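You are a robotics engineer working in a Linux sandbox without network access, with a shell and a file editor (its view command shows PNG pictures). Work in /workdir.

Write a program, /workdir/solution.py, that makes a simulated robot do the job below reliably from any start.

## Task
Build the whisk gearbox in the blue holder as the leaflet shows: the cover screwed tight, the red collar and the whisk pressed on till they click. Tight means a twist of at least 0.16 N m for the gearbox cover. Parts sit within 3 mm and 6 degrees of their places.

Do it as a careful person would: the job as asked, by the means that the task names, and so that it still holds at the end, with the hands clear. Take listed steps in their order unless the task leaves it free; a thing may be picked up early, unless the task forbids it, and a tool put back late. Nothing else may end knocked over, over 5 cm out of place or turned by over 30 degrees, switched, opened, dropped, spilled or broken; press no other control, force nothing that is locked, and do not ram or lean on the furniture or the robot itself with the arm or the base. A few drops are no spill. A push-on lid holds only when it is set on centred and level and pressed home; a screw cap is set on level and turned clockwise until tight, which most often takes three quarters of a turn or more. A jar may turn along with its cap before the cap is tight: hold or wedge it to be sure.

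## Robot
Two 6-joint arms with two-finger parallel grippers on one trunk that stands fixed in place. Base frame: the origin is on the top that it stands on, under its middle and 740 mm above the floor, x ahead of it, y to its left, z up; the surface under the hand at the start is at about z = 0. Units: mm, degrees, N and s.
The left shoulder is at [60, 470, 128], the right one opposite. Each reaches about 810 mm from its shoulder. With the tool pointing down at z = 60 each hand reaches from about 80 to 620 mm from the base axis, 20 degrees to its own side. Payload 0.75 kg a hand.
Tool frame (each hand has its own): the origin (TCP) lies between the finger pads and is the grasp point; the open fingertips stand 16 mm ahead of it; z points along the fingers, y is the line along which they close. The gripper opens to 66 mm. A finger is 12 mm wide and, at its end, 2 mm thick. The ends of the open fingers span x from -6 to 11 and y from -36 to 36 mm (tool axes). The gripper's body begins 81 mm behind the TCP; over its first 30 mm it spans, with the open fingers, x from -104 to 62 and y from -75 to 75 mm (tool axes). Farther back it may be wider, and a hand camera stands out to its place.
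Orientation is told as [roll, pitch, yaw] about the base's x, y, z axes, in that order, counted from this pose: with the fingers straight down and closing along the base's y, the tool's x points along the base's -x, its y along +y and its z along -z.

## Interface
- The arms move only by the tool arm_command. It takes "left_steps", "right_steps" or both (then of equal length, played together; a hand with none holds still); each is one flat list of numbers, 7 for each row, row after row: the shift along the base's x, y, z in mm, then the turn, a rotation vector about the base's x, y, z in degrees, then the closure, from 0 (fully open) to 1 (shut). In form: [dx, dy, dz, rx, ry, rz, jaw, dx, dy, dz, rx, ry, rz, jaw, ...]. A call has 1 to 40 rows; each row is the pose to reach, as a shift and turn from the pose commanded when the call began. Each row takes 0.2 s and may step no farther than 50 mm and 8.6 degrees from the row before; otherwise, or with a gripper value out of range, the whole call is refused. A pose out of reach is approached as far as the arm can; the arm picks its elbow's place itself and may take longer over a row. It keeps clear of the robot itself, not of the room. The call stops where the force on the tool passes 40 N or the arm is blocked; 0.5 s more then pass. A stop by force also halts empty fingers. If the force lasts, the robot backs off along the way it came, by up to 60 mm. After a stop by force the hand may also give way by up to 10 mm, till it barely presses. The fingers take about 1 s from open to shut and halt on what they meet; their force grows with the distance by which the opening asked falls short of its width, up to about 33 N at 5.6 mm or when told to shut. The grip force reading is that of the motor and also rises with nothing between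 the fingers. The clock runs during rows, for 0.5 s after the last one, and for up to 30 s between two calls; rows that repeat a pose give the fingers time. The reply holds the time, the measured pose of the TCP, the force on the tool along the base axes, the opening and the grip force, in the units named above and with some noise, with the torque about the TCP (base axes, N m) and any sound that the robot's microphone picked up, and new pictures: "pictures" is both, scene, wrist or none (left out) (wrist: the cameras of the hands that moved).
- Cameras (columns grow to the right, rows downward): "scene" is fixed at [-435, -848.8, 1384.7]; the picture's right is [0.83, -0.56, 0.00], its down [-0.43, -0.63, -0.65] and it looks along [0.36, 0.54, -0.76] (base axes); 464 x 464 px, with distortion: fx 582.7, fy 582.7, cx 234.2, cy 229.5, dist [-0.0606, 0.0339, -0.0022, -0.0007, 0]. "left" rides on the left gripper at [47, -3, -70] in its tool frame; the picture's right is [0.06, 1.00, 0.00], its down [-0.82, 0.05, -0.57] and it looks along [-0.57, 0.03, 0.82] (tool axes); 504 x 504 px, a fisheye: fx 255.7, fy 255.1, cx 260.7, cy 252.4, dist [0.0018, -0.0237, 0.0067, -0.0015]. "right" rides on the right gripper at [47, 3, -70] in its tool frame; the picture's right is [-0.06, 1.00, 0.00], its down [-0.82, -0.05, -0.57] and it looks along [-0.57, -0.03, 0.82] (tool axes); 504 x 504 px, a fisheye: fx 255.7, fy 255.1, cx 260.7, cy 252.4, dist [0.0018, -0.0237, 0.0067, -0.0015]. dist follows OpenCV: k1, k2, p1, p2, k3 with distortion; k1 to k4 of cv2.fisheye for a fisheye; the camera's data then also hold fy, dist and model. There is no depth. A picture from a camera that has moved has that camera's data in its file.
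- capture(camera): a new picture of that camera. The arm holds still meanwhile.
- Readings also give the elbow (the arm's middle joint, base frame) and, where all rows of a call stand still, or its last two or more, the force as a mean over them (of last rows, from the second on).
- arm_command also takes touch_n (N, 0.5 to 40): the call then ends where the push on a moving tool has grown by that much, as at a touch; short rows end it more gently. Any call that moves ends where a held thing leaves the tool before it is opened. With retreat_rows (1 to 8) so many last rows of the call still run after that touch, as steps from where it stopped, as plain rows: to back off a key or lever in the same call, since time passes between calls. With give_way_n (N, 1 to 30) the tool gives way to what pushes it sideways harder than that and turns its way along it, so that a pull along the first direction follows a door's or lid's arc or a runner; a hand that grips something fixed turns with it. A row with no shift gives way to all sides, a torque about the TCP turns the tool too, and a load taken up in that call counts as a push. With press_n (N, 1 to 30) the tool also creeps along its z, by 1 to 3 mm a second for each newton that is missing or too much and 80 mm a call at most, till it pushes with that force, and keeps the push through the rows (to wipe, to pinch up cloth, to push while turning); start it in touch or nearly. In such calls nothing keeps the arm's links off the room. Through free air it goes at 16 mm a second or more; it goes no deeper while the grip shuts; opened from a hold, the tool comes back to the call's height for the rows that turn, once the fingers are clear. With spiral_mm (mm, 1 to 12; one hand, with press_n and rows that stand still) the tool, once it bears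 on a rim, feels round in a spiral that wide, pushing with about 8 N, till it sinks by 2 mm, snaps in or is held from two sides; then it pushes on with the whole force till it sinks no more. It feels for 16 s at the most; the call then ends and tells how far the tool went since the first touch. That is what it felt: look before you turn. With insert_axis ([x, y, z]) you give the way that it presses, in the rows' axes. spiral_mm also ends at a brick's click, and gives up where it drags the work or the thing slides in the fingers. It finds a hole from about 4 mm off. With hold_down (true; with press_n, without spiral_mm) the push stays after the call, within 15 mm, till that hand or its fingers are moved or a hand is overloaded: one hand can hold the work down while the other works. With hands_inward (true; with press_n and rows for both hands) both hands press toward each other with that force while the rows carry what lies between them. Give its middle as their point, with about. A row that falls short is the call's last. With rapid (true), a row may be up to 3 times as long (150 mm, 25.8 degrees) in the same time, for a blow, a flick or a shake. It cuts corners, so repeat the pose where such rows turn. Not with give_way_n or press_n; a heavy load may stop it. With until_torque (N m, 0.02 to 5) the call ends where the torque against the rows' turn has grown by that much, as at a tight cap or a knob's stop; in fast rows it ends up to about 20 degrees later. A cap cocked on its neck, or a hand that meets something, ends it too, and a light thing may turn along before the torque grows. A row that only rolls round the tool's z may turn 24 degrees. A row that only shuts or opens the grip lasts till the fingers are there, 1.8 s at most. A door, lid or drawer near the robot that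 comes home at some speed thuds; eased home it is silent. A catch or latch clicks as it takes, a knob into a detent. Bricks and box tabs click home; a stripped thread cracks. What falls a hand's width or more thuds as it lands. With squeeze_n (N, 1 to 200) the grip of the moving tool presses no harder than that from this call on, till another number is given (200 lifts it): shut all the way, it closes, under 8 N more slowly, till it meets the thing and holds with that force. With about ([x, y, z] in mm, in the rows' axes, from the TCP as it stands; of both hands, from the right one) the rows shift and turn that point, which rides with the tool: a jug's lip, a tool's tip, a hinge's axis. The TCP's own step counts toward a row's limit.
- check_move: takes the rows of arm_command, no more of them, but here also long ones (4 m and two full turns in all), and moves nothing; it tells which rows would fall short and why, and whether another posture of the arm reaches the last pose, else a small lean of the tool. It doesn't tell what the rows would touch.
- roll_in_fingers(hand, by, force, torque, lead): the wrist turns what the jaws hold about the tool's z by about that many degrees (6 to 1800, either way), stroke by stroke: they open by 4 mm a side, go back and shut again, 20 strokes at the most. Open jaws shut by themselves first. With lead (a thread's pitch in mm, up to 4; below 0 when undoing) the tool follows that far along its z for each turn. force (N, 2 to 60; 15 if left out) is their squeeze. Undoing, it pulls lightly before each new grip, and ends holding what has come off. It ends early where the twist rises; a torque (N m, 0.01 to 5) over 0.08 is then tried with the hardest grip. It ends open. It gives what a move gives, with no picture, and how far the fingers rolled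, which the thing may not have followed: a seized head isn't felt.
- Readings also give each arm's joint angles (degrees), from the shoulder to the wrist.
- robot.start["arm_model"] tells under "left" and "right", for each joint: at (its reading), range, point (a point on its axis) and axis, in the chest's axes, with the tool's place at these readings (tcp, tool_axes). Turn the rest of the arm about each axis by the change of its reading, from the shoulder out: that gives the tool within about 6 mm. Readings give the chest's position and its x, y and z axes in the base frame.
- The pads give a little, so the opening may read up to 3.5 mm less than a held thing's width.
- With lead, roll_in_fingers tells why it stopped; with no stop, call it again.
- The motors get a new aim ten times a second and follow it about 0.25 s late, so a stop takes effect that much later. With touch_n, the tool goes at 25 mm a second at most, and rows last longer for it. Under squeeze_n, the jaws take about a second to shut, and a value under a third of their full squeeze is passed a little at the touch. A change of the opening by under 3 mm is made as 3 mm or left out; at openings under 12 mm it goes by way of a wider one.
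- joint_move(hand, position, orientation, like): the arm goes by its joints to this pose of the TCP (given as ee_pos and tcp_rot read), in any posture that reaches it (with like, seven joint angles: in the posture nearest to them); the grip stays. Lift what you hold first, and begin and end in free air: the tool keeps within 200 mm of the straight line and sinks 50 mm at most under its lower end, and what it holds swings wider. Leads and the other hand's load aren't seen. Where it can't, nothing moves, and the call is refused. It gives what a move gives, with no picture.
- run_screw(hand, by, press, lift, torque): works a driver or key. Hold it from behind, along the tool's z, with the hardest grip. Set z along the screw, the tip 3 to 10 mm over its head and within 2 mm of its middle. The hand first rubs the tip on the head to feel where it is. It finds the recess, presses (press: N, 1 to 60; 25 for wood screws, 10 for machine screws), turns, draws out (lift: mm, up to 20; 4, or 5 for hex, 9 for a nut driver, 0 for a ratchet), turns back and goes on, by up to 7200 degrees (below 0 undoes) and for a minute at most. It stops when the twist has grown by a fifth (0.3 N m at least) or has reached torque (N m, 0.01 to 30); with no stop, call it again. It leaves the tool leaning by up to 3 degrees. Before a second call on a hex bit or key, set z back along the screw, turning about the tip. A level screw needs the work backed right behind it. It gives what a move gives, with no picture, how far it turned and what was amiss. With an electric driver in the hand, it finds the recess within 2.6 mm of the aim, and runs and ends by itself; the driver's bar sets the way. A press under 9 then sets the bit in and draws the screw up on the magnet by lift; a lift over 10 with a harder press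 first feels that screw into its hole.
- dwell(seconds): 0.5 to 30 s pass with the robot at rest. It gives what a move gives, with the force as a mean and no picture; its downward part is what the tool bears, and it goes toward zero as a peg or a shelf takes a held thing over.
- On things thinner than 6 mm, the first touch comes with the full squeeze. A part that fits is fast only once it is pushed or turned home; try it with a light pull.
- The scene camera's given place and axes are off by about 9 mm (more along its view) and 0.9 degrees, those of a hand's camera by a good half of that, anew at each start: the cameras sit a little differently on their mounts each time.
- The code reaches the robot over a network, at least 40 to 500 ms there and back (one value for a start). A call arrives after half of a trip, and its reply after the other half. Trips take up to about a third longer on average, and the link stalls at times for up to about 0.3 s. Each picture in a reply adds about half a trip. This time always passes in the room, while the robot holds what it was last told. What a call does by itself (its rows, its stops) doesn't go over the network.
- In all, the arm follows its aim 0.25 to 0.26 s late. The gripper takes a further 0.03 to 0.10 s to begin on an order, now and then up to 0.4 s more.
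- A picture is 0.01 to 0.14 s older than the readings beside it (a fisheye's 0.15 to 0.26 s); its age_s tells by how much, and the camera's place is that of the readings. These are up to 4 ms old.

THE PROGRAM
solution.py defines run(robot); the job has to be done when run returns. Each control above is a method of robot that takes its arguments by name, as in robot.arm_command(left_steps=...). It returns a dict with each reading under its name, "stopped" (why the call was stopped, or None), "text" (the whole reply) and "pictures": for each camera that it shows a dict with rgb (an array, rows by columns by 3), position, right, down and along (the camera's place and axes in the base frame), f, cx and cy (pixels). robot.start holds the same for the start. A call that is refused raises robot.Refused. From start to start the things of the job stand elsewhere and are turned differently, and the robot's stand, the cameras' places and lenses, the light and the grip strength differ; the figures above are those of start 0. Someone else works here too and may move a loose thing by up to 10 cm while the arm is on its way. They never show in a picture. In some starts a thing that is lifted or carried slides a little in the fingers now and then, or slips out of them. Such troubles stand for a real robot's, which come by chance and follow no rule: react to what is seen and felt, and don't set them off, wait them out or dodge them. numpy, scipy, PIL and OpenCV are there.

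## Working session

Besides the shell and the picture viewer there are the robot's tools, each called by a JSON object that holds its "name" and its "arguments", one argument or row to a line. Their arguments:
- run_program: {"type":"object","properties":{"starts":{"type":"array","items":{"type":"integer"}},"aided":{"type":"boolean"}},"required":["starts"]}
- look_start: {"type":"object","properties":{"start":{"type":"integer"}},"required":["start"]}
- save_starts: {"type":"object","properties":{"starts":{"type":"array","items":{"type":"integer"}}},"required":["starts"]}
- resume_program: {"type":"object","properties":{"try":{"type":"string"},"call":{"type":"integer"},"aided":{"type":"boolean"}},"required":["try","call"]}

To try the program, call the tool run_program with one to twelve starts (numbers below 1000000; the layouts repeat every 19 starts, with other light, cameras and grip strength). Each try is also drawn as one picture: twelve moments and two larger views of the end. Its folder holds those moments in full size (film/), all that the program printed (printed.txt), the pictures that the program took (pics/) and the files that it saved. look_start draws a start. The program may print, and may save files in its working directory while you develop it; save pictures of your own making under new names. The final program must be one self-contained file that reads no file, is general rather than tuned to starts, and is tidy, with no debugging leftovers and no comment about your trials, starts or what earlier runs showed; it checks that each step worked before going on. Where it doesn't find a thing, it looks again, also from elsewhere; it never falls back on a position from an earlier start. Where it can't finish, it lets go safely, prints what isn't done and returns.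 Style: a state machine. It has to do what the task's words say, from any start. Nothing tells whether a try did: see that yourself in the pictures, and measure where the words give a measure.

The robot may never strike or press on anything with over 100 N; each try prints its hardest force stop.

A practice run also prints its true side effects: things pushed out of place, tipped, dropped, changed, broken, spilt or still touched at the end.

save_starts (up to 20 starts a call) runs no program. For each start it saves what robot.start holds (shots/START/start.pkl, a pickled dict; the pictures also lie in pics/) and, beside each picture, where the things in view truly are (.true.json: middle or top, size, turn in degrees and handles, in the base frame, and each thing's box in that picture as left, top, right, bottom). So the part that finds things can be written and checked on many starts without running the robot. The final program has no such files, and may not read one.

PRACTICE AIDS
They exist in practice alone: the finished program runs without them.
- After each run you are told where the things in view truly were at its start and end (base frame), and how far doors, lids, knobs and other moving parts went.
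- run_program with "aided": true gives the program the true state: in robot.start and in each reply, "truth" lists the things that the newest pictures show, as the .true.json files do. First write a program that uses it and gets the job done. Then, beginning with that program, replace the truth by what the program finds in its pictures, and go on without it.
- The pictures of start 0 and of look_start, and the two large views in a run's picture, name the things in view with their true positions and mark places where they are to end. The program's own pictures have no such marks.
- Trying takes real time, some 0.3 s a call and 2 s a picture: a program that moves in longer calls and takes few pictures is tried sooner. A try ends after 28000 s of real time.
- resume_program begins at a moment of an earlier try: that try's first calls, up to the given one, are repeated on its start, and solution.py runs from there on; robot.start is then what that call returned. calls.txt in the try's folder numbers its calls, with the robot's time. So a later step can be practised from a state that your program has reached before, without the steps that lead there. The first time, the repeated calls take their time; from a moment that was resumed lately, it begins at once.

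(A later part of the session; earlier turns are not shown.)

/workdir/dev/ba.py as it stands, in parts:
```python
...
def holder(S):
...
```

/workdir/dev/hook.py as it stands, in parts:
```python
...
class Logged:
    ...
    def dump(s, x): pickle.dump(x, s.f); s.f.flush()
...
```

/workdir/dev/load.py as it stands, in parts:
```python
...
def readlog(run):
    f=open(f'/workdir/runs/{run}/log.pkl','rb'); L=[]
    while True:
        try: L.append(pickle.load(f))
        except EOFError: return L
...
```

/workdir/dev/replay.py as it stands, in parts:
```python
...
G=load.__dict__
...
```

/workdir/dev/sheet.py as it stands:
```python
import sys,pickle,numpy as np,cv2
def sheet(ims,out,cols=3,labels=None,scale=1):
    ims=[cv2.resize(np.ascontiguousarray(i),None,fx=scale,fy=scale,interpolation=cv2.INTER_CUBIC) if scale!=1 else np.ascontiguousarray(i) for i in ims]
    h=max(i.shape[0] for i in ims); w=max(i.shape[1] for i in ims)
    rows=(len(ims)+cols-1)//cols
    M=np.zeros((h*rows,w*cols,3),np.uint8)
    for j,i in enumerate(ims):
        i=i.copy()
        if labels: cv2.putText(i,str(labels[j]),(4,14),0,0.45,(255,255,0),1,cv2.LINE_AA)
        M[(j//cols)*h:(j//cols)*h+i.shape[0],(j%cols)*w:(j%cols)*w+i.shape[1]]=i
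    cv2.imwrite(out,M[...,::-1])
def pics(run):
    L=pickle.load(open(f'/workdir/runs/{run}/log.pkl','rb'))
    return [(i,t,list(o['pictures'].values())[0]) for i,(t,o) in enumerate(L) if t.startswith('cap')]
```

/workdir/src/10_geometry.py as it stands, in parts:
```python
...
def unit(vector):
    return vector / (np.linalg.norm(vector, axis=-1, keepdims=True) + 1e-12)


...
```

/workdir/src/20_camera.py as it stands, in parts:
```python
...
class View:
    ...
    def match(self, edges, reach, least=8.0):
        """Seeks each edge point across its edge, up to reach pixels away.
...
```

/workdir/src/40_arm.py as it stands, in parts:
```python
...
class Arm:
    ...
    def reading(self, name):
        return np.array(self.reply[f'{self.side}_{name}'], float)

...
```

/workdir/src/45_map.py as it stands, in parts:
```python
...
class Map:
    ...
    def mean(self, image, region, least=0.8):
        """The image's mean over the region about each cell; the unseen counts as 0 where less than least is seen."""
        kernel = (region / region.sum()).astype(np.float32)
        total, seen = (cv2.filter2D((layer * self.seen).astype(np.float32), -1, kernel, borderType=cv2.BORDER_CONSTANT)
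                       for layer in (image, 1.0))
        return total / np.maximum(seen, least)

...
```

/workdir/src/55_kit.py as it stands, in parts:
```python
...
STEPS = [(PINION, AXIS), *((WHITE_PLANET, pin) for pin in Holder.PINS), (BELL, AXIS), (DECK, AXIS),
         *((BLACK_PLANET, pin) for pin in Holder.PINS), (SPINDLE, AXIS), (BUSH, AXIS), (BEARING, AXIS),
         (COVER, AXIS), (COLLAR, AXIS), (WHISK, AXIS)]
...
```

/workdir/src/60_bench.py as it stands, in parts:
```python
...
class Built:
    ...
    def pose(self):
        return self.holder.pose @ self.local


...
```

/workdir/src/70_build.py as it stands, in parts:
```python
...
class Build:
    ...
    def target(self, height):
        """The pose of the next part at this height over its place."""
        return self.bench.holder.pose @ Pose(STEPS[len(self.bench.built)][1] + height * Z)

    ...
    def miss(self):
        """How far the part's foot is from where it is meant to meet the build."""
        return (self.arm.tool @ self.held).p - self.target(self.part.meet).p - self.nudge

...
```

View /workdir/v/a.png

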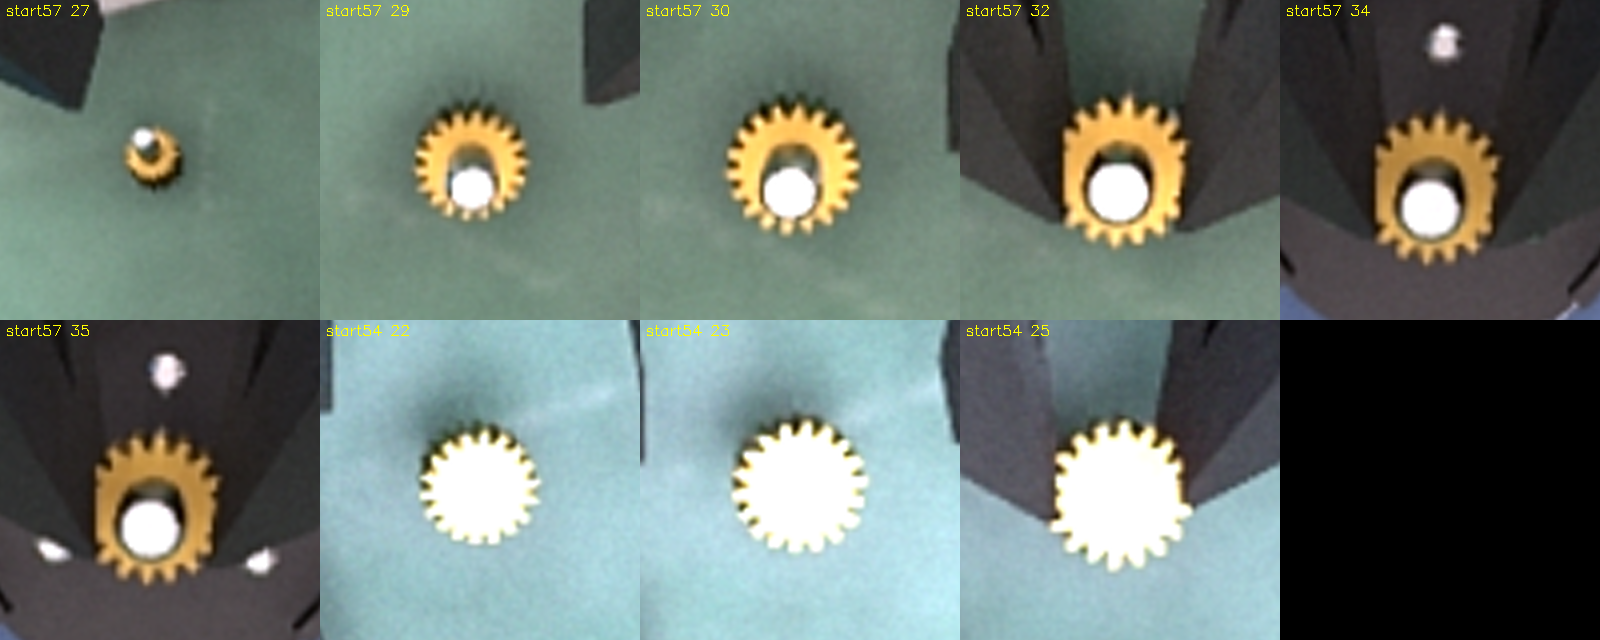

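```bash
cd /workdir; f(){ awk -v a=$2 -v b=$3 '$1>=a && $1<=b' runs/033_start$1/out.txt | sed -E 's/ +/ /g; s/ t ?[0-9.]+ / /; s/(planet|gear) //' | cut -c1-200; echo; }; f 48 72 136; f 47 148 174; f 50 150 198
```

```text
 72 approach white l op 31.0 F[-1.1 0.3 1.8] lean11 at[235.1 323.9 4. ] TRUE[236, 321, 9] z4 tilt0 yaw-82 presence0.96 
 73 close_in white l op 31.0 F[ 0.3 -1.8 3.7] lean11 at[235.7 323.7 4. ] TRUE[236, 321, 9] z4 tilt0 yaw-82 presence0.93 
 75 grasp white l op 12.4 F[-2.6 2.3 3.2] lean12 held[ 2.6 0. 19.7] TRUE[236, 322, 9] z4 tilt0 yaw-82 
 77 carry white l op 12.4 F[ 0.9 -1.6 2.8] lean12 miss[ 0.1 0.2 13.9] held[ 2.6 0. 19.7] tilt0.6 TRUE[244, -1, 66] z62 tilt1 yaw174 
 80 aim white l op 12.4 F[-3.8 10.7 0.8] miss[0.5 0.5 2.6] held[ 2.6 0. 19.6] tilt0.3 TRUE[245, 0, 55] z50 tilt0 yaw174 
 81 land white l op 12.4 F[ 0.7 -4.6 12.7] miss[-0. -3.3 -2.4] held[ 2.6 0. 19.6] tilt0.9 TRUE[244, -3, 50] z44 tilt14 yaw174 
 82 lift_again white l op 12.4 F[ 0.4 -1. -3.8] miss[-0.2 0.1 15.3] held[ 2.6 0. 19.6] tilt0.1 TRUE[244, 0, 68] z62 tilt14 yaw174 
 84 aim white l op 12.4 F[ 4.4 -14.5 -1. ] miss[-0. 0.8 2.5] held[ 1.7 0. 19.4] tilt0.1 TRUE[245, 2, 55] z49 tilt14 yaw171 
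 85 land white l op 12.4 F[-0.9 0.5 12.5] miss[-0.6 -2.1 -2. ] held[ 1.7 0. 19.4] tilt0.8 TRUE[245, -1, 51] z44 tilt19 yaw171 
 86 lift_again white l op 12.4 F[ 0.1 -2.4 -4. ] miss[-0.6 -0.2 13.2] held[ 1.7 0. 19.4] tilt0.1 TRUE[245, 1, 66] z59 tilt19 yaw171 
 89 aim white l op 12.4 F[ 4.7 -15.8 -0.8] miss[0.4 0.1 4.1] held[ 1.4 0. 19.4] tilt0.3 TRUE[245, 0, 57] z50 tilt19 yaw179 
 90 land white l op 12.4 F[ 1.9 -6.6 15. ] miss[ 0.2 -1.5 -2.3] held[ 1.4 0. 19.4] tilt0.9 TRUE[245, -1, 51] z44 tilt19 yaw179 
 91 lift_again white l op 12.4 F[ 0. -3.3 -5. ] miss[-1.4 0.8 13.5] held[ 1.4 0. 19.4] tilt0.0 TRUE[243, 1, 66] z59 tilt19 yaw179 
 94 aim white l op 12.4 F[ 3.1 -10.9 -0.4] miss[ 0.2 -0.1 1.3] held[ 1.4 0. 19.4] tilt0.1 TRUE[246, 2, 55] z48 tilt19 yaw167 
 95 land white l op 12.4 F[ 0.8 -6.6 13.8] miss[-0.4 -2.3 -1.8] held[ 1.4 0. 19.4] tilt0.8 TRUE[246, 0, 51] z44 tilt19 yaw167 
 96 lift_again white l op 12.4 F[ 1.3 -1.6 -4.6] miss[-1.7 -0.3 16.2] held[ 1.4 0. 19.4] tilt0.1 TRUE[244, 2, 69] z62 tilt19 yaw167 
 98 aim white l op 12.4 F[ 2.4 -7.7 0.6] miss[0.4 0.4 0.7] held[ 1.4 0. 19.5] tilt0.1 TRUE[244, 0, 54] z47 tilt19 yaw-177 
 99 land white l op 12.4 F[-0.4 -0.7 9.5] miss[ 0.4 -1.6 -2.6] held[ 1.4 0. 19.5] tilt0.7 TRUE[244, -2, 50] z43 tilt19 yaw-176 
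100 TROUBLE in lift_again the white gear does not go on
 101 back_off white l op 12.4 F[ 1.6 -3.9 -4.7] TRUE[245, -1, 69] z62 tilt19 yaw-176 
 107 put_down white l op 27.4 F[ 1.1 -1.7 -6.1] lean12 at[250. 280. 4.] TRUE[248, 281, 9] z4 tilt0 yaw-93 
 109 approach white l op 31.3 F[ 1.2 -1.8 3.4] lean12 at[247.4 283. 4. ] TRUE[248, 281, 9] z4 tilt0 yaw-93 presence0.95 
 110 close_in white l op 31.3 F[-1. 1.1 2.9] lean12 at[247.5 282.6 4. ] TRUE[248, 281, 9] z4 tilt0 yaw-93 presence0.92 
 112 grasp white l op 11.7 F[ 0.6 -1.7 3.1] lean12 held[ 2.7 -0. 19.8] TRUE[247, 280, 9] z4 tilt0 yaw-91 
 114 carry white l op 11.7 F[ 0.5 -1.1 2.7] lean12 miss[ 0.5 -0.5 14.5] held[ 2.7 -0. 19.8] tilt0.6 TRUE[244, -1, 67] z62 tilt1 yaw-166 
 120 aim white l op 11.7 F[-3.3 8.5 0.6] miss[-0.5 -0.2 2.1] held[ 2.7 -0. 19.7] tilt0.3 TRUE[244, 0, 54] z50 tilt0 yaw-166 
 121 land white l op 11.7 F[ 1. -5.6 12.7] miss[-0.2 -3.1 -2.2] held[ 2.7 -0. 19.7] tilt0.8 TRUE[244, -3, 50] z45 tilt4 yaw-165 
 122 lift_again white l op 11.7 F[ 0.4 -2.8 -4.8] miss[-0.2 -0.5 14.5] held[ 2.7 -0. 19.7] tilt0.1 TRUE[244, -1, 67] z62 tilt4 yaw-165 
 124 aim white l op 11.7 F[ 1.3 -4.6 1.4] miss[0.3 0.2 3.8] held[ 2.4 0. 19.7] tilt0.2 TRUE[245, 1, 56] z51 tilt4 yaw-169 
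 125 land white l op 11.7 F[-0.9 -0.5 12.6] miss[-0. -2.4 -1.6] held[ 2.4 0. 19.7] tilt0.9 TRUE[245, -2, 51] z45 tilt5 yaw-169 
 126 lift_again white l op 11.7 F[ 0. -2. -4.1] miss[-0.2 -0.3 14.6] held[ 2.4 0. 19.7] tilt0.3 TRUE[245, 0, 67] z61 tilt6 yaw-169 
 129 aim white l op 11.7 F[ 4.8 -14.8 -0.5] miss[-0.2 -0.7 3.6] held[ 2.3 0. 19.7] tilt0.2 TRUE[244, -1, 56] z50 tilt6 yaw-161 
 131 land white l op 11.7 F[-2.1 6.1 4.5] miss[ -0.3 -1.1 -11. ] held[ 2.3 0. 19.7] tilt0.6 TRUE[244, -2, 41] z36 tilt5 yaw-161 
 134 release white l op 21.8 F[ 0.8 0.5 -3. ] TRUE[244, -2, 41] z36 tilt0 yaw-161 whit[-0.3 -0.9 -0. ]fit0.79 showing0.94 

 148 approach black l op 31.2 F[ 1.3 -1.3 3.4] lean12 at[331.2 339.2 4. ] TRUE[334, 343, 9] z4 tilt0 yaw-106 presence0.83 
 149 close_in black l op 31.2 F[ 0.1 -1.8 4.2] lean12 at[330.9 339.2 4.1] TRUE[334, 343, 9] z4 tilt0 yaw-106 presence0.78 
 151 grasp black l op 12.3 F[-1.6 2.1 2.2] lean12 held[ 2.3 -0.1 18.1] TRUE[334, 344, 9] z4 tilt0 yaw-106 
 153 carry black l op 12.3 F[ 0.4 -2.7 3.2] lean12 miss[-1.9 -0.3 14.8] held[ 2.3 -0.1 18.1] tilt0.7 TRUE[241, -2, 82] z77 tilt1 yaw136 
 156 aim black l op 12.3 F[ 4.7 -15.8 0.3] miss[ 0.4 -0.3 1.7] held[ 2.5 -0. 18.2] tilt0.1 TRUE[245, -1, 68] z64 tilt1 yaw137 pin [ 1. -0.3 0. ]fit0.61 pin [ 1.4 -0.1 0. ]fit0.70 
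 157 land black l op 12.2 F[-0.3 -2.8 18.9] miss[ 0.9 -0.4 -0.2] held[ 2.5 -0. 18.2] tilt0.7 TRUE[246, -1, 67] z62 tilt1 yaw137 
 158 lift_again black l op 12.2 F[-2.3 5.9 -2.8] miss[-0.2 0.4 11.5] held[ 2.5 -0. 18.2] tilt0.2 TRUE[245, -1, 79] z74 tilt1 yaw138 
 162 aim black l op 12.2 F[ 0.8 -1.7 2.8] miss[0. 0.2 3.9] held[ 2.6 -0.1 18.2] tilt0.2 TRUE[245, 0, 71] z66 tilt1 yaw134 pin [ 1.1 0. -0. ]fit0.59 pin [ 1.1 -0. 0. ]fit0.67 
 163 land black l op 12.0 F[ 0.4 -3.2 15.8] miss[ 0.5 -1.3 -0.7] held[ 2.6 -0.1 18.2] tilt0.5 TRUE[245, -2, 67] z62 tilt3 yaw135 
 164 lift_again black l op 12.0 F[ 0.2 -2. -4.8] miss[-0.4 -0.3 14.9] held[ 2.6 -0.1 18.2] tilt0.3 TRUE[244, -1, 82] z77 tilt4 yaw136 
 167 aim black l op 12.0 F[ 4.4 -14.1 -0.5] miss[ 0.6 -0.1 4.4] held[ 2.1 -0.1 18.2] tilt0.3 TRUE[245, -2, 72] z67 tilt5 yaw144 pin [1.2 0.2 0. ]fit0.79 pin [ 0.9 -0.2 0. ]fit0.64 
 169 land black l op 11.8 F[ 0.3 -3.1 9.1] miss[ -0.9 0.9 -10.6] held[ 2.1 -0.1 18.2] tilt0.2 TRUE[243, -1, 57] z52 tilt0 yaw150 
 172 release black l op 21.8 F[-2.7 14.6 -2.3] TRUE[243, 0, 57] z53 tilt0 yaw150 blac[-0.8 1.1 0. ]fit0.56 showing0.69 

 150 approach black l op 30.9 F[ 1.6 -1.3 4.1] lean12 at[255.5 381.4 4. ] TRUE[263, 378, 9] z4 tilt0 yaw-82 presence0.76 
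 151 close_in black l op 30.9 F[0.5 0. 2.4] lean12 at[255.5 381.5 4.1] TRUE[263, 378, 9] z4 tilt0 yaw-82 presence0.72 
 153 grasp black l op 11.9 F[-0.4 -0.5 5.3] lean12 held[ 2.6 0. 19.4] TRUE[262, 377, 9] z4 tilt0 yaw-76 
 155 carry black l op 11.9 F[ 0.6 -0.6 3.5] lean12 miss[-0.6 -1.8 15.6] held[ 2.6 0. 19.4] tilt0.3 TRUE[242, 47, 84] z80 tilt1 yaw-165 
 157 aim black l op 11.9 F[ 1.2 -2.9 3.9] miss[ 0.3 -0. 3.2] held[ 2.5 -0.1 19.3] tilt0.1 TRUE[245, 50, 70] z65 tilt1 yaw-165 pin [0.9 0. 0.1]fit0.55 pin [1. 0.6 0. ]fit0.71 
 158 land black l op 11.9 F[-0.2 -0.7 16.6] miss[ 0.8 -1.8 -0.6] held[ 2.5 -0.1 19.3] tilt0.7 TRUE[245, 48, 67] z62 tilt2 yaw-165 
 159 lift_again black l op 11.9 F[ 0.4 0.9 -5.6] miss[-0.4 0.9 12.6] held[ 2.5 -0.1 19.3] tilt0.5 TRUE[245, 52, 80] z75 tilt3 yaw-165 
 167 aim black l op 11.9 F[ 4.7 -13.1 -0.5] miss[-0.8 0.7 1.7] held[ 2.5 0. 19.3] tilt0.4 TRUE[244, 51, 69] z64 tilt3 yaw-169 pin [ 0.9 -1.4 0.1]fit0.78 pin [ 1.2 -0.1 0. ]fit0.52 
 168 land black l op 11.9 F[-2. 2.5 17. ] miss[-0.4 -0.6 -0.8] held[ 2.5 0. 19.3] tilt0.8 TRUE[245, 49, 67] z62 tilt2 yaw-169 
 169 lift_again black l op 11.9 F[ 0.3 -0.5 -5.7] miss[-1.2 1. 13.6] held[ 2.5 0. 19.3] tilt0.2 TRUE[244, 51, 81] z76 tilt2 yaw-169 
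 173 aim black l op 11.9 F[-2.1 2.9 0.9] miss[-0.7 -0.2 2.7] held[ 2.4 0. 19.3] tilt0.3 TRUE[243, 48, 70] z65 tilt2 yaw-161 pin [ 1. -0.7 0. ]fit0.52 pin [ 0.9 -1.1 0.1]fit0.81 
 175 land black l op 11.9 F[-0.4 -3.7 10. ] miss[ 0. -0.6 -10.3] held[ 2.4 0. 19.3] tilt0.3 TRUE[244, 47, 57] z52 tilt2 yaw-161 
 178 release black l op 21.8 F[-0.3 -0.1 -5.3] TRUE[244, 48, 57] z53 tilt0 yaw-161 blac[ 0.3 -1.8 0. ]fit0.50 showing0.72 
 182 approach spindle r op 62.6 F[-4.2 -5.2 1.3] lean0 at[ 335.8 -168.1 4. ] TRUE[335, -173, 24] z4 tilt0 yaw-100 presence0.32 
 183 close_in spindle r op 62.6 F[0. 0.9 3.3] lean0 at[ 335.1 -169. 3.9] TRUE[335, -173, 24] z4 tilt0 yaw-100 presence0.26 
 185 grasp spindle r op 44.2 F[0.8 2.4 9. ] lean0 held[ 2.3 -0.1 19.6] TRUE[335, -173, 24] z4 tilt0 yaw-100 
 187 carry spindle r op 44.2 F[ 4. 12.9 2.1] lean0 miss[-1.7 2.1 24.7] held[ 2.3 -0.1 19.6] tilt0.4 TRUE[247, 62, 108] z88 tilt1 yaw-83 
 191 aim spindle r op 44.2 F[ 6.7 20.5 1.1] miss[0.3 0.1 1.9] held[ 1.6 -0.1 20.3] tilt0.0 TRUE[249, 59, 85] z65 tilt0 yaw-84 
 192 land spindle r op 44.2 F[ 4.9 12.3 1.2] miss[ 0.8 2. -3.2] held[ 1.6 -0.1 20.3] tilt0.7 TRUE[250, 61, 80] z60 tilt1 yaw-84 
 193 lift_again spindle r op 44.2 F[ -5.9 -15.7 -2.9] miss[ 0.9 0.7 11.1] held[ 1.6 -0.1 20.3] tilt0.3 TRUE[250, 60, 94] z74 tilt0 yaw-84 
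 194 aim spindle r op 44.2 F[ 7. 20.5 0. ] miss[ 0.7 -0.2 4.6] held[ 1.5 -0.2 20.2] tilt0.1 TRUE[249, 58, 88] z68 tilt0 yaw-88 
 196 land spindle r op 44.2 F[-0.4 -1. 4.6] miss[ 0.3 -0.1 -10.7] held[ 1.5 -0.2 20.2] tilt0.3 TRUE[249, 59, 73] z52 tilt0 yaw-88 
```

```bash
cd /workdir; f(){ awk -v a=$2 -v b=$3 '$1>=a && $1<=b' runs/033_start$1/out.txt | sed -E 's/ +/ /g; s/ t ?[0-9.]+ / /; s/(planet|gear) //' | cut -c1-200; echo; }; f 41 308 355; awk '$1>=324 && $1<=350' runs/033_start41/moves.txt | sed -E 's/ +/ /g; s/q \[[^]]*\]//' | cut -c1-200; f 42 22 60
```

```text
 308 approach nose collar l op 46.9 F[ 0.9 -0.8 3.4] lean1 at[328.1 234. 3.9] TRUE[332, 234, 9] z4 tilt0 yaw-82 presence0.94 
 309 close_in nose collar l op 46.9 F[ 0. -0.4 3.9] lean1 at[328.2 234.2 3.8] TRUE[332, 234, 9] z4 tilt0 yaw-82 presence0.92 
 311 grasp nose collar l op 28.9 F[ 2.8 -1.9 9.5] lean0 held[ 4.8 0. 18.9] TRUE[332, 234, 9] z4 tilt0 yaw-83 
 313 carry nose collar l op 28.9 F[ 1. -2.8 3.4] lean0 miss[-1.3 -0.9 13.5] held[ 4.8 0. 18.9] tilt0.3 TRUE[249, 9, 114] z108 tilt0 yaw-83 
 317 aim nose collar l op 28.9 F[ 2. -5.9 3.3] miss[ 0.8 -0.1 2.1] held[ 4.8 0.1 19. ] tilt0.4 TRUE[250, 10, 101] z96 tilt0 yaw-83 
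 318 land nose collar l op 28.6 F[-1.9 10.1 8.8] miss[ 1. -0.8 -4. ] held[ 4.8 0.1 19. ] tilt0.6 TRUE[250, 9, 95] z87 tilt12 yaw-80 
 321 release nose collar l op 37.6 F[ 0.7 -0.1 -4.8] TRUE[251, 9, 95] z86 tilt14 yaw-81 nose[ 1.3 -0.8 0. ]fit0.77 showing0.75 
 323 reach_top nose collar l op 16.6 F[-3.8 8. -0.8] lean0 TRUE[251, 9, 95] z86 tilt14 yaw-81 
331 TROUBLE in press stopped in row 10 (left hand): the force on the tool passed its limit at 41 N (the readings are from after the stop); the commanded pose is now the measured one
 333 back_off nose collar l op 16.6 F[ 0.2 -0.6 -4.9] TRUE[251, 9, 95] z86 tilt14 yaw-84 
 335 reach_top nose collar l op 16.6 F[ 1.3 -2.9 4.2] lean0 TRUE[251, 9, 95] z86 tilt14 yaw-84 
342 TROUBLE in press the nose collar does not click
 343 back_off nose collar l op 16.6 F[-4.8 10.9 -1.6] TRUE[250, 9, 95] z87 tilt12 yaw-86 
 345 reach_top nose collar l op 16.6 F[ 1. -1.8 4.1] lean0 TRUE[250, 9, 95] z87 tilt12 yaw-86 
 350 press nose collar l op 16.6 F[ 0.4 -0.8 -4.9] TRUE[250, 10, 91] z86 tilt0 yaw-79 
352 TROUBLE in approach the wire whisk is not where it was seen presence0.23 NO
 353 back_off wire whisk l op 24.8 F[ 1. -1.3 2.8] TRUE[298, 116, 15] z-22 tilt81 yaw-125 
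 353 approach wire whisk l op 24.8 F[ 1. -1.3 2.8] lean6 at[283.5 136.5 4.5] lying-68 TRUE[298, 116, 15] z-22 tilt81 yaw-125 
 355 search [('wire wh', [320, 59, 3])]

324 l 4 goal [246.9 5.8 118.1] err [ 1.2 0.2 0.8 0.2 -0.3 0.3] F [ 4.9 -11.1 2.1] op 16.6  
325 l 1 goal [246.9 5.8 118.1] err [ 0.4 -0.4 0.8 -0.1 -0.1 0.4] F [ 3.9 -8.1 -2.7] op 16.6  
326 l 9 goal [246.9 5.8 111.1] err [-0.1 -0.2 6.5 -0.8 -0.2 0.1] F [-1.7 3.6 19.2] op 16.8  {'contact': True, 'push': 12} 
327 l 9 goal [246.9 5.8 111.1] err [ 0. -0.6 6.4 -0.4 -0.2 -0.2] F [ 0.3 1.6 20.3] op 16.8  {'contact': True, 'push': 18} 
328 l 9 goal [246.9 5.8 111.1] err [ 0.1 -0.2 6.3 -0.6 -0.2 0.1] F [-2.5 6.7 22.3] op 16.8  {'contact': True, 'push': 24} 
329 l 9 goal [246.9 5.8 111.1] err [ 0.1 -0.3 6.2 -0.8 -0.3 -0.1] F [-0.6 -1.2 32.4] op 16.8  {'contact': True, 'push': 30} 
330 l 9 goal [246.9 5.8 111.1] err [ 0.1 -0.3 6.1 -0.6 -0.2 -0.2] F [-0.4 1.5 32.5] op 16.8  {'contact': True, 'push': 36} 
333 l 6 goal [246.8 5.4 143.1] err [-0.3 -0.3 -2.2 0.4 0.2 0. ] F [ 0.2 -0.6 -4.9] op 16.6  
335 l 3 goal [246.9 5.7 135.1] err [ 1.3 0. -2.5 -0. 0.2 -0. ] F [ 1.3 -2.9 4.2] op 16.6  
336 l 4 goal [246.9 5.7 118.1] err [ 1.3 0. -0.4 0.2 0.1 -0.1] F [ 1.1 -4.2 7.8] op 16.8  
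337 l 1 goal [246.9 5.7 118.1] err [ 0.3 0.3 0.2 -0.3 -0.3 -0.1] F [ 5.9 -14.3 0.2] op 16.6  
338 l 9 goal [246.9 5.7 111.1] err [ 1. -0.2 6.3 -0.8 -0.2 0.2] F [ 1.4 -2.7 23.6] op 16.8  {'contact': True, 'push': 12} 
339 l 9 goal [246.9 5.7 111.1] err [ 0.5 0.3 6.1 -0.5 -0.5 -0.1] F [-0.5 1.5 24.4] op 16.8  {'contact': True, 'push': 18} 
340 l 9 goal [246.9 5.7 111.1] err [ 1. -0.2 6.1 -0.5 -0.1 -0.1] F [-4.1 8.1 24.7] op 16.8  {'contact': True, 'push': 24} 
341 l 9 goal [246.9 5.7 111.1] err [ 0.8 -0.3 5.9 -0.5 -0.5 0. ] F [-0.6 -0.4 36.6] op 16.8  {'contact': True, 'push': 30} 
342 l 4 goal [246.9 5.7 133.1] err [-1. 1.4 -3.3 0.5 0.2 0. ] F [-4.4 11.6 -2.9] op 16.6  
345 l 7 goal [248.8 6.8 135.1] err [ 0.7 -2.6 -1.1 -0.1 -0.3 0.3] F [ 1. -1.8 4.1] op 16.6  
346 l 5 goal [248.8 6.8 118.1] err [ 0.4 0.1 0.3 -0.1 -0.3 0. ] F [ 4.3 -12. 3.5] op 16.8  
347 l 9 goal [248.8 6.8 111.1] err [ 1.1 0.6 2.4 -0.1 -0.2 0.1] F [ 0.5 -0.8 16.7] op 16.8  {'contact': True, 'push': 12} 
348 l 9 goal [248.8 6.8 111.1] err [ 0.8 0.7 2.3 -0.1 -0.3 0. ] F [-2.2 6.8 17.1] op 16.8  {'contact': True, 'push': 18} 
349 l 9 goal [248.8 6.8 111.1] err [ 0.9 0.5 1.2 0. -0.2 -0.1] F [ 0.6 1.5 22.8] op 16.8  {'contact': True, 'push': 24} heard: snap
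350 l 5 goal [248.8 6.8 133.1] err [-1.1 0.9 0.7 0.6 0.1 -0.1] F [ 0.4 -0.8 -4.9] op 16.6  
 22 approach wire whisk r op 31.0 F[-6.3 -9.5 -1.2] lean24 at[215.4 -58.5 27.6] lying19 TRUE[284, -37, 24] z-2 tilt94 yaw18 presence0.45 
 23 close_in wire whisk r op 31.0 F[ 7.2 12.5 -2. ] lean22 at[215.2 -57.3 27.4] lying18 TRUE[284, -37, 24] z-2 tilt94 yaw18 presence0.55 
 26 grasp wire whisk r op 12.5 F[1.5 1.8 5.1] lean23 held[29.8 0.3 19.4] INDIRECT TRUE[284, -36, 24] z-2 tilt94 yaw14 
 32 put_down wire whisk r op 27.5 F[ 1. 1.4 -5.7] lean11 at[320. -99.2 4.5] lying90 TRUE[328, -29, 15] z-24 tilt81 yaw-23 
 34 approach brass pinion r op 18.6 F[0.3 1.1 2.9] lean25 at[218.6 -55.8 -3.2] TRUE[225, -57, 9] z0 tilt0 yaw141 presence0.69 
 35 close_in brass pinion r op 18.6 F[0.7 2.2 3.5] lean24 at[217.1 -56. -3.7] TRUE[225, -57, 9] z0 tilt0 yaw141 presence0.73 
37 TROUBLE in grasp something is in the way of the hand
 39 back_off brass pinion r op 18.6 F[ 0.4 1.3 -5.5] TRUE[225, -57, 9] z0 tilt0 yaw141 
 39 approach brass pinion r op 18.6 F[ 0.4 1.3 -5.5] lean25 at[217.1 -56. -3.7] TRUE[225, -57, 9] z0 tilt0 yaw141 
 41 search [('nose co', [304, 153, 4]), ('white p', [191, 234, 4]), ('white p', [182, 171, 4]), ('white p', [200, 299, 4]), ('gearbox', [238, -325, 4]), ('yellow ', [163, -212, 4]), ('black p', [243, 
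 43 approach brass pinion r op 23.0 F[-0.2 0.8 3.8] lean12 at[221.6 -56.9 -0.6] TRUE[225, -57, 9] z0 tilt0 yaw141 presence0.78 
 44 close_in brass pinion r op 23.0 F[-0.5 -1.3 2.6] lean12 at[221.4 -56.8 -0.3] TRUE[225, -57, 9] z0 tilt0 yaw141 presence0.66 
 47 grasp brass pinion r op 9.8 F[-0.2 0.7 0. ] lean12 held[ 5.5 -0.1 29.4] INDIRECT TRUE[225, -56, 9] z0 tilt1 yaw141 
 53 put_down brass pinion r op 25.8 F[ 0. 1.6 -5.7] lean11 at[ 180. -105. 0.] TRUE[183, -106, 9] z0 tilt0 yaw-130 
 55 approach brass pinion r op 29.8 F[ 1. -0.2 3. ] lean37 at[ 179.7 -106.4 -0.7] TRUE[183, -106, 9] z0 tilt0 yaw-130 presence0.87 
 56 close_in brass pinion r op 29.8 F[-3.2 -5.2 2. ] lean37 at[ 179.8 -106.3 -1. ] TRUE[183, -106, 9] z0 tilt0 yaw-130 presence0.86 
 58 grasp brass pinion r op 9.9 F[-2.6 -5.5 0.9] lean37 held[-4.8 0.1 25.8] TRUE[183, -106, 9] z0 tilt1 yaw-130 
 60 carry brass pinion r op 9.9 F[1. 1. 2.6] lean37 miss[ 1.2 0.6 16.1] held[-4.8 0.1 25.8] tilt0.7 TRUE[152, 10, 62] z53 tilt0 yaw-55 
```

```bash
cd /workdir; cat > /tmp/a.py <<'E'
import sys; sys.path.insert(0,'/workdir/dev')
from replay import *
import re
rows=[]
for r in sorted(glob.glob('/workdir/runs/03[23]_*')):
    run=os.path.basename(r)
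    ns=sorted(int(f.split('_')[-1][:-4]) for f in glob.glob(f'{r}/state_*.pkl'))
    lines=[l for l in open(r+'/out.txt') if re.match(r' *\d+ t',l)]
    for i,l in enumerate(lines):
        if ' aim ' in l and i+2<len(lines) and ' land ' in lines[i+1]:
            n=int(l.split()[0]); n2=int(lines[i+1].split()[0])
            try:
                name,b=G['load_state'](f'{r}/state_{n}.pkl',None); name2,b2=G['load_state'](f'{r}/state_{n2}.pkl',None)
            except Exception as e: continue
            if name!='land': continue
            k=len(b.bench.built); loc=STEPS[k][1]
            rad=b.bench.holder.pose.R@unit(loc) if loc.any() else unit((b.target(0).p-b.arm.chain.shoulder)*[1,1,0]); tan=np.cross(Z,rad)
            out=unit((b.target(0).p-b.arm.chain.shoulder)*[1,1,0])
            sh=getattr(b,'shift',np.zeros(3))
            m=b.miss()+b.nudge-sh; m2=b2.miss()+b2.nudge-sh
            rows.append((run,k,b.landings,name2!='lift_again',m@rad,m@tan,m[2],m2@rad,m2@tan,m2[2],out@rad,sh@rad,sh@tan,b.arm.reading('force')@out))
pickle.dump(rows,open('/tmp/lands.pkl','wb'))
import collections
c=collections.defaultdict(list)
for r in rows:
    if r[2]==0 and r[0] not in('033_start57',): c[r[1]].append(r[3])
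for k in sorted(c): print(k,STEPS[k][0].name,sum(c[k]),len(c[k]))
for ks in ((1,2,3),(6,7,8)):
  for k in ks:
    a=np.array([r[4:] for r in rows if r[1]==k and r[3]])
    print('ok',k,len(a),'aim',a[:,:2].mean(0),a[:,:2].std(0),'land',a[:,3:5].mean(0),a[:,3:5].std(0))
    for r in rows:
        if r[1]==k and not r[3] and r[2]==0: print('   fail',r[0],r[2],'aim',np.array(r[4:7]),'land',np.array(r[7:10]),'out.rad %.1f'%r[10],'shift',np.array(r[11:13]),'F%.0f'%r[13])
E
python /tmp/a.py; python - <<'E'
import sys; sys.path.insert(0,'/workdir/dev')
from load import *
L=readlog('033_start48'); print([t for t in L[134][2]['truth'] if 'white p' in t['name'] or 'pinion' in t['name'] or 'base' in t['name']])
E
```

```text
0 brass pinion 19 20
1 white planet gear 21 21
2 white planet gear 18 21
3 white planet gear 18 22
4 yellow bell gear 21 22
5 pin deck 19 21
6 black planet gear 20 20
7 black planet gear 19 20
8 black planet gear 15 17
9 spindle gear 17 18
10 brass bush 15 18
11 spindle bearing 18 18
12 gearbox cover 15 18
13 nose collar 17 17
14 wire whisk 15 19
ok 1 22 aim [-0.1  0. ] [0.3 0.4] land [ 0.7 -0.2] [0.3 0.3]
ok 2 22 aim [ 0.  -0.2] [0.6 0.3] land [-0.6  0.2] [0.6 0.3]
   fail 032_start14 0 aim [-0.2 -0.   4.3] land [-2.   0.4 -1.2] out.rad -1.0 shift [0. 0.] F15
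   fail 032_start15 0 aim [-0.1 -0.3  0.6] land [-0.2  0.  -2.3] out.rad -1.0 shift [0. 0.] F21
   fail 032_start17 0 aim [ 0.7 -0.2  5.1] land [-2.3 -0.1 -2. ] out.rad -1.0 shift [0. 0.] F-0
ok 3 22 aim [-0.  0.] [0.5 0.4] land [ 0.8 -0. ] [0.5 0.3]
   fail 032_start8 0 aim [-0.   0.8  3.5] land [ 0.7  1.7 -2.3] out.rad 0.7 shift [0. 0.] F25
   fail 033_start48 0 aim [-0.6  0.2  2.6] land [ 2.9  1.6 -2.4] out.rad 0.6 shift [0. 0.] F-11
   fail 033_start48 0 aim [ 0.4 -0.4  2.1] land [ 2.8  1.4 -2.2] out.rad 0.6 shift [0. 0.] F-9
   fail 033_start54 0 aim [0.1 0.6 1.6] land [ 1.8 -0.  -6.1] out.rad 0.7 shift [0. 0.] F3
ok 6 20 aim [0.2 0.3] [0.3 0.4] land [ 0.6 -0.3] [0.6 0.6]
ok 7 20 aim [-0.  -0.2] [0.5 0.6] land [-0.5  0.1] [0.8 0.6]
   fail 032_start7 0 aim [ 0.  -0.6  1.3] land [-4.3  0.3  0.3] out.rad -1.0 shift [0. 0.] F-9
ok 8 19 aim [0.4 0.2] [0.6 0.8] land [0.8 0.6] [0.6 0.8]
   fail 033_start47 0 aim [0.  0.5 1.7] land [-0.1  1.  -0.2] out.rad 0.6 shift [-0.6  1.3] F16
   fail 033_start50 0 aim [-0.1  0.3  3.2] land [ 1.2  1.6 -0.6] out.rad 0.6 shift [-1.   0.6] F3
[{'name': 'brass pinion', 'centre': [250.0, 10.0, 36.0], 'size': [12.0, 12.0, 18.0], 'yaw': 90.0, 'tilt': 0, 'foot_top_z': [27.0, 45.0]}, {'name': 'white planet gear', 'centre': [244.0, -2.0, 41.0], 'size': [13.0, 13.0, 9.0], 'yaw': -161.0, 'tilt': 0, 'foot_top_z': [36.0, 45.0]}, {'name': 'white planet gear', 'centre': [244.0, 21.0, 41.0], 'size': [13.0, 13.0, 9.0], 'yaw': -98.0, 'tilt': 0, 'foot_top_z': [36.0, 45.0]}, {'name': 'white planet gear', 'centre': [263.0, 10.0, 41.0], 'size': [13.0, 13.0, 9.0], 'yaw': -6.0, 'tilt': 0, 'foot_top_z': [36.0, 45.0]}, {'name': 'gear base', 'centre': [250.0, 10.0, 26.0], 'size': [58.0, 58.0, 40.0], 'yaw': -91.0, 'tilt': 0, 'foot_top_z': [6.0, 46.0]}]
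```

```bash
cd /workdir; awk '$1>=328' runs/033_start43/moves.txt | sed -E 's/ +/ /g; s/q \[[^]]*\]//' | cut -c1-200; awk '$1>=326' runs/033_start43/out.txt | sed -E 's/ +/ /g' | cut -c1-200; grep -h -E "land +nose" runs/03[123]_*/out.txt | sed -E 's/ +/ /g; s/held\[[^]]*\]//; s/ t ?[0-9.]+ / /' | cut -c1-130
```

```text
329 r 10 goal [297.6 -13.4 129.2] err [ 0.2 0.4 0.7 0.1 0.1 -0.1] F [-6.2 -4.3 1.7] op 22.5  
331 r 23 goal [ 254.4 -137.7 285.2] err [ 0.6 1.2 2.9 -0. -0.3 0.7] F [7.1 6.9 4.7] op 12.5  
332 r 24 goal [253.3 18. 265.6] err [-0.9 0.2 1.9 -0.2 -0.1 0.6] F [ 7.1 16.7 8.6] op 12.5  
332 r 47 goal [253.3 18. 265.6] err [-0.9 0.2 1.9 -0.2 -0.1 0.6] F [ 7.1 16.7 8.6] op 12.5  
333 r 5 goal [253.3 17.3 248.6] err [-0.8 -1.2 1.9 -0.1 -0. 0.5] F [ 5.9 16. 6.5] op 12.5  
334 r 1 goal [253.3 17.3 248.6] err [ 0.3 -0.1 -3.9 -0.7 0. 0.1] F [-4.5 -9.7 -5. ] op 12.5  
335 r 1 goal [253.3 17.3 248.6] err [-0.4 -0.1 1.1 -0. 0.3 -0.1] F [ 4.6 11.8 3.8] op 12.5  
336 r 9 goal [253.3 17.3 241.6] err [-0.2 -0.3 1. -0.1 -0.2 0.2] F [ 4.7 11.8 10.4] op 12.0  {'contact': True, 'push': 12} 
337 r 9 goal [253.3 17.3 241.6] err [-0.5 0.3 -1.9 -0.3 0.2 -0.1] F [-2.9 -6.7 10.4] op 12.8  {'contact': True, 'push': 18} 
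340 r 6 goal [252.9 12. 265.8] err [-0.5 0.2 -4.1 -0.3 0.2 0.2] F [ -6. -12.8 -7.2] op 11.8  
342 r 5 goal [254.7 17.5 265.6] err [-0.2 -0.3 0.8 0. 0.1 0.2] F [ 6.7 17.2 8.8] op 11.8  
343 r 5 goal [256.2 16.7 248.6] err [-0.6 -0.7 0.5 0.1 -0.1 0. ] F [ 5.5 16. 7. ] op 11.8  
344 r 9 goal [256.2 16.7 241.6] err [-1.5 -0.3 -0.5 -0.1 0.2 -0.2] F [0.9 3. 3.6] op 11.8  {'contact': True, 'push': 12} 
345 r 9 goal [256.2 16.7 241.6] err [ 1.7 1.9 -1.9 0. -0.2 -0.4] F [-0.2 -0.4 14.5] op 12.8  {'contact': True, 'push': 18} 
348 r 6 goal [252.6 9.2 264. ] err [ 1.8 2. -3.8 -0.2 0. 0.1] F [ -4.7 -13.4 -8.2] op 11.8  
350 r 7 goal [251.8 18.2 265.6] err [ 0.8 0.8 -0.4 -0.1 0.2 -0.1] F [ 7.5 17.1 8.7] op 11.8  
351 r 5 goal [254.8 14.5 248.6] err [-0.2 -0.3 -0.2 -0.2 0.2 0.2] F [ 6.7 15.5 6.9] op 11.8  
352 r 9 goal [254.8 14.5 241.6] err [-0.7 -1.2 -2.6 -0.2 0. -0. ] F [0. 0.5 0.9] op 11.8  {'contact': True, 'push': 12} 
353 r 9 goal [254.8 14.5 241.6] err [ 1.7 0.8 -5. -0.3 0.3 -0.2] F [ 3. 5.3 16.1] op 12.0  {'contact': True, 'push': 18} heard: snap
354 r 6 goal [254.8 14.5 263.6] err [ 1. 0.5 -2.6 -0.3 0.3 -0.3] F [-4.1 -9.8 -5.8] op 11.8  
356 l 3 goal [240. 300. 200.] err [-1. -0.1 2.1 -0. -0.3 -0. ] F [-0.5 0.8 0.6] op 17.5  
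358 r 18 goal [ 240. -300. 200.] err [-1.5 0.3 2.4 -0.3 -0.6 0.2] F [0.7 0.3 4.3] op 11.8  
 cpu 49
 cpu 33
 326 t 834.1 push_in wire whisk r op 12.5 F[-2.3 -2.9 6.4] miss[-0.6 0.9 -5.6] held[30.4 -0.3 16. ] tilt1.2 TRUE[249, 11, 157] z87 tilt1 yaw-11 
 329 t 840.2 release wire whisk r op 22.5 F[-6.2 -4.3 1.7] TRUE[250, 11, 157] z87 tilt1 yaw-11 
 332 t 853.1 reach_top wire whisk r op 12.5 F[ 7.1 16.7 8.6] lean12 TRUE[250, 11, 157] z87 tilt1 yaw-11 crown[ 0. -0.8 0. ] 
338 TROUBLE in press stopped in row 3 (right hand): the held thing left the tool; the commanded pose is now the measured one
 340 t 867.7 back_off wire whisk r op 11.8 F[ -6. -12.8 -7.2] TRUE[251, 12, 155] z85 tilt1 yaw-13 
 342 t 871.0 reach_top wire whisk r op 11.8 F[ 6.7 17.2 8.8] lean12 TRUE[251, 12, 155] z85 tilt1 yaw-13 crown[ 1.5 -0.8 0. ] 
346 TROUBLE in press stopped in row 5 (right hand): the held thing left the tool; the commanded pose is now the measured one
 348 t 883.8 back_off wire whisk r op 11.8 F[ -4.7 -13.4 -8.2] TRUE[251, 11, 153] z83 tilt1 yaw-13 
 350 t 887.5 reach_top wire whisk r op 11.8 F[ 7.5 17.1 8.7] lean12 TRUE[251, 11, 153] z83 tilt1 yaw-13 crown[ 3. -3.8 0. ] 
 354 t 897.3 press wire whisk r op 11.8 F[-4.1 -9.8 -5.8] TRUE[252, 11, 151] z81 tilt1 yaw-14 
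 358 t 903.6 finish 
 341 land nose collar l op 28.5 F[-1.7 8.7 7.1] miss[ 0.1 -0. -5.7]  tilt0.4 TRUE[200, -41, 92] z87 tilt0 yaw-78 
 295 land nose collar l op 29.1 F[-2.3 6.3 8.9] miss[ 0.3 -0.3 -6.5]  tilt0.4 TRUE[250, 9, 92] z87 tilt0 yaw-107 
 277 land nose collar l op 28.7 F[ 3.2 -4.8 13.6] miss[ 0.4 -1.2 -5.4]  tilt0.6 TRUE[251, 9, 93] z87 tilt2 yaw-54 
 380 land nose collar l op 28.8 F[ 1.9 -3.3 15.6] miss[ 0. -0.8 -6.1]  tilt0.1 TRUE[150, 9, 92] z87 tilt0 yaw-23 
 292 land nose collar l op 29.0 F[ 2.2 -3.1 13.3] miss[ 0.4 -0.3 -6.2]  tilt0.5 TRUE[250, 9, 92] z87 tilt1 yaw-155 
 318 land nose collar l op 28.6 F[ 1.4 -4. 12.4] miss[-0.1 -2.1 -4.3]  tilt0.5 TRUE[200, -42, 95] z85 tilt16 yaw-167 
 365 land nose collar l op 28.6 F[ 2.3 -5.4 10.9] miss[ 0.2 -1.4 -7.6]  tilt0.4 TRUE[200, -41, 93] z87 tilt1 yaw-140 
 304 land nose collar l op 28.3 F[ 2.3 -1.6 14.8] miss[-0.3 -0.9 -6.5]  tilt0.4 TRUE[150, 109, 92] z87 tilt0 yaw-120 
 311 land nose collar l op 29.1 F[ 3.5 -8.7 12.9] miss[ 0.5 -0.4 -6.8]  tilt0.7 TRUE[250, 10, 92] z86 tilt2 yaw-107 
 313 land nose collar l op 28.4 F[ 1.8 -4.5 13.4] miss[ 0.4 -1.8 -6. ]  tilt0.6 TRUE[200, -42, 93] z87 tilt1 yaw-123 
 311 land nose collar l op 28.5 F[-3.4 8.4 10.2] miss[ 0.6 -1.4 -4.5]  tilt0.8 TRUE[250, 9, 95] z86 tilt12 yaw-106 
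 296 land nose collar l op 28.6 F[ 3.7 -14. 3.5] miss[ 0.1 -0.4 -6.7]  tilt0.3 TRUE[200, -41, 93] z87 tilt0 yaw-77 
 318 land nose collar l op 28.6 F[-1.9 10.1 8.8] miss[ 1. -0.8 -4. ]  tilt0.6 TRUE[250, 9, 95] z87 tilt12 yaw-80 
 345 land nose collar l op 29.0 F[ 1. -4.1 13.9] miss[-0.1 -1. -6.9]  tilt0.1 TRUE[150, 9, 92] z87 tilt0 yaw-8 
 301 land nose collar l op 28.5 F[ 1.6 -3.4 12.8] miss[ 0.5 -0.5 -6.8]  tilt0.3 TRUE[250, 9, 92] z87 tilt0 yaw-57 
 285 land nose collar l op 28.4 F[ 1.7 -5.8 14.3] miss[ 0.9 -0.7 -7.4]  tilt0.4 TRUE[250, 10, 92] z87 tilt0 yaw-166 
 346 land nose collar l op 29.0 F[ 2.3 -4.5 12.8] miss[ 0.4 -0.9 -6.8]  tilt0.0 TRUE[250, 9, 93] z87 tilt1 yaw-97 
 290 land nose collar l op 29.2 F[-1.6 2. 6.6] miss[ 0.6 -0.2 -7.6]  tilt0.1 TRUE[250, 10, 93] z87 tilt0 yaw-107 
 324 land nose collar l op 28.6 F[ 1.1 -2.8 9.8] miss[ 0.4 -0.8 -7.9]  tilt0.2 TRUE[250, 60, 92] z87 tilt0 yaw-95 
 287 land nose collar l op 28.6 F[ 2.3 -3.8 12.5] miss[ 0.4 -1.2 -7.2]  tilt0.4 TRUE[250, 9, 92] z87 tilt0 yaw-154 
 308 land nose collar l op 28.6 F[ 0.8 -0.2 9.3] miss[ 0.2 -0.7 -6.6]  tilt0.3 TRUE[150, 10, 92] z87 tilt0 yaw-85 
```

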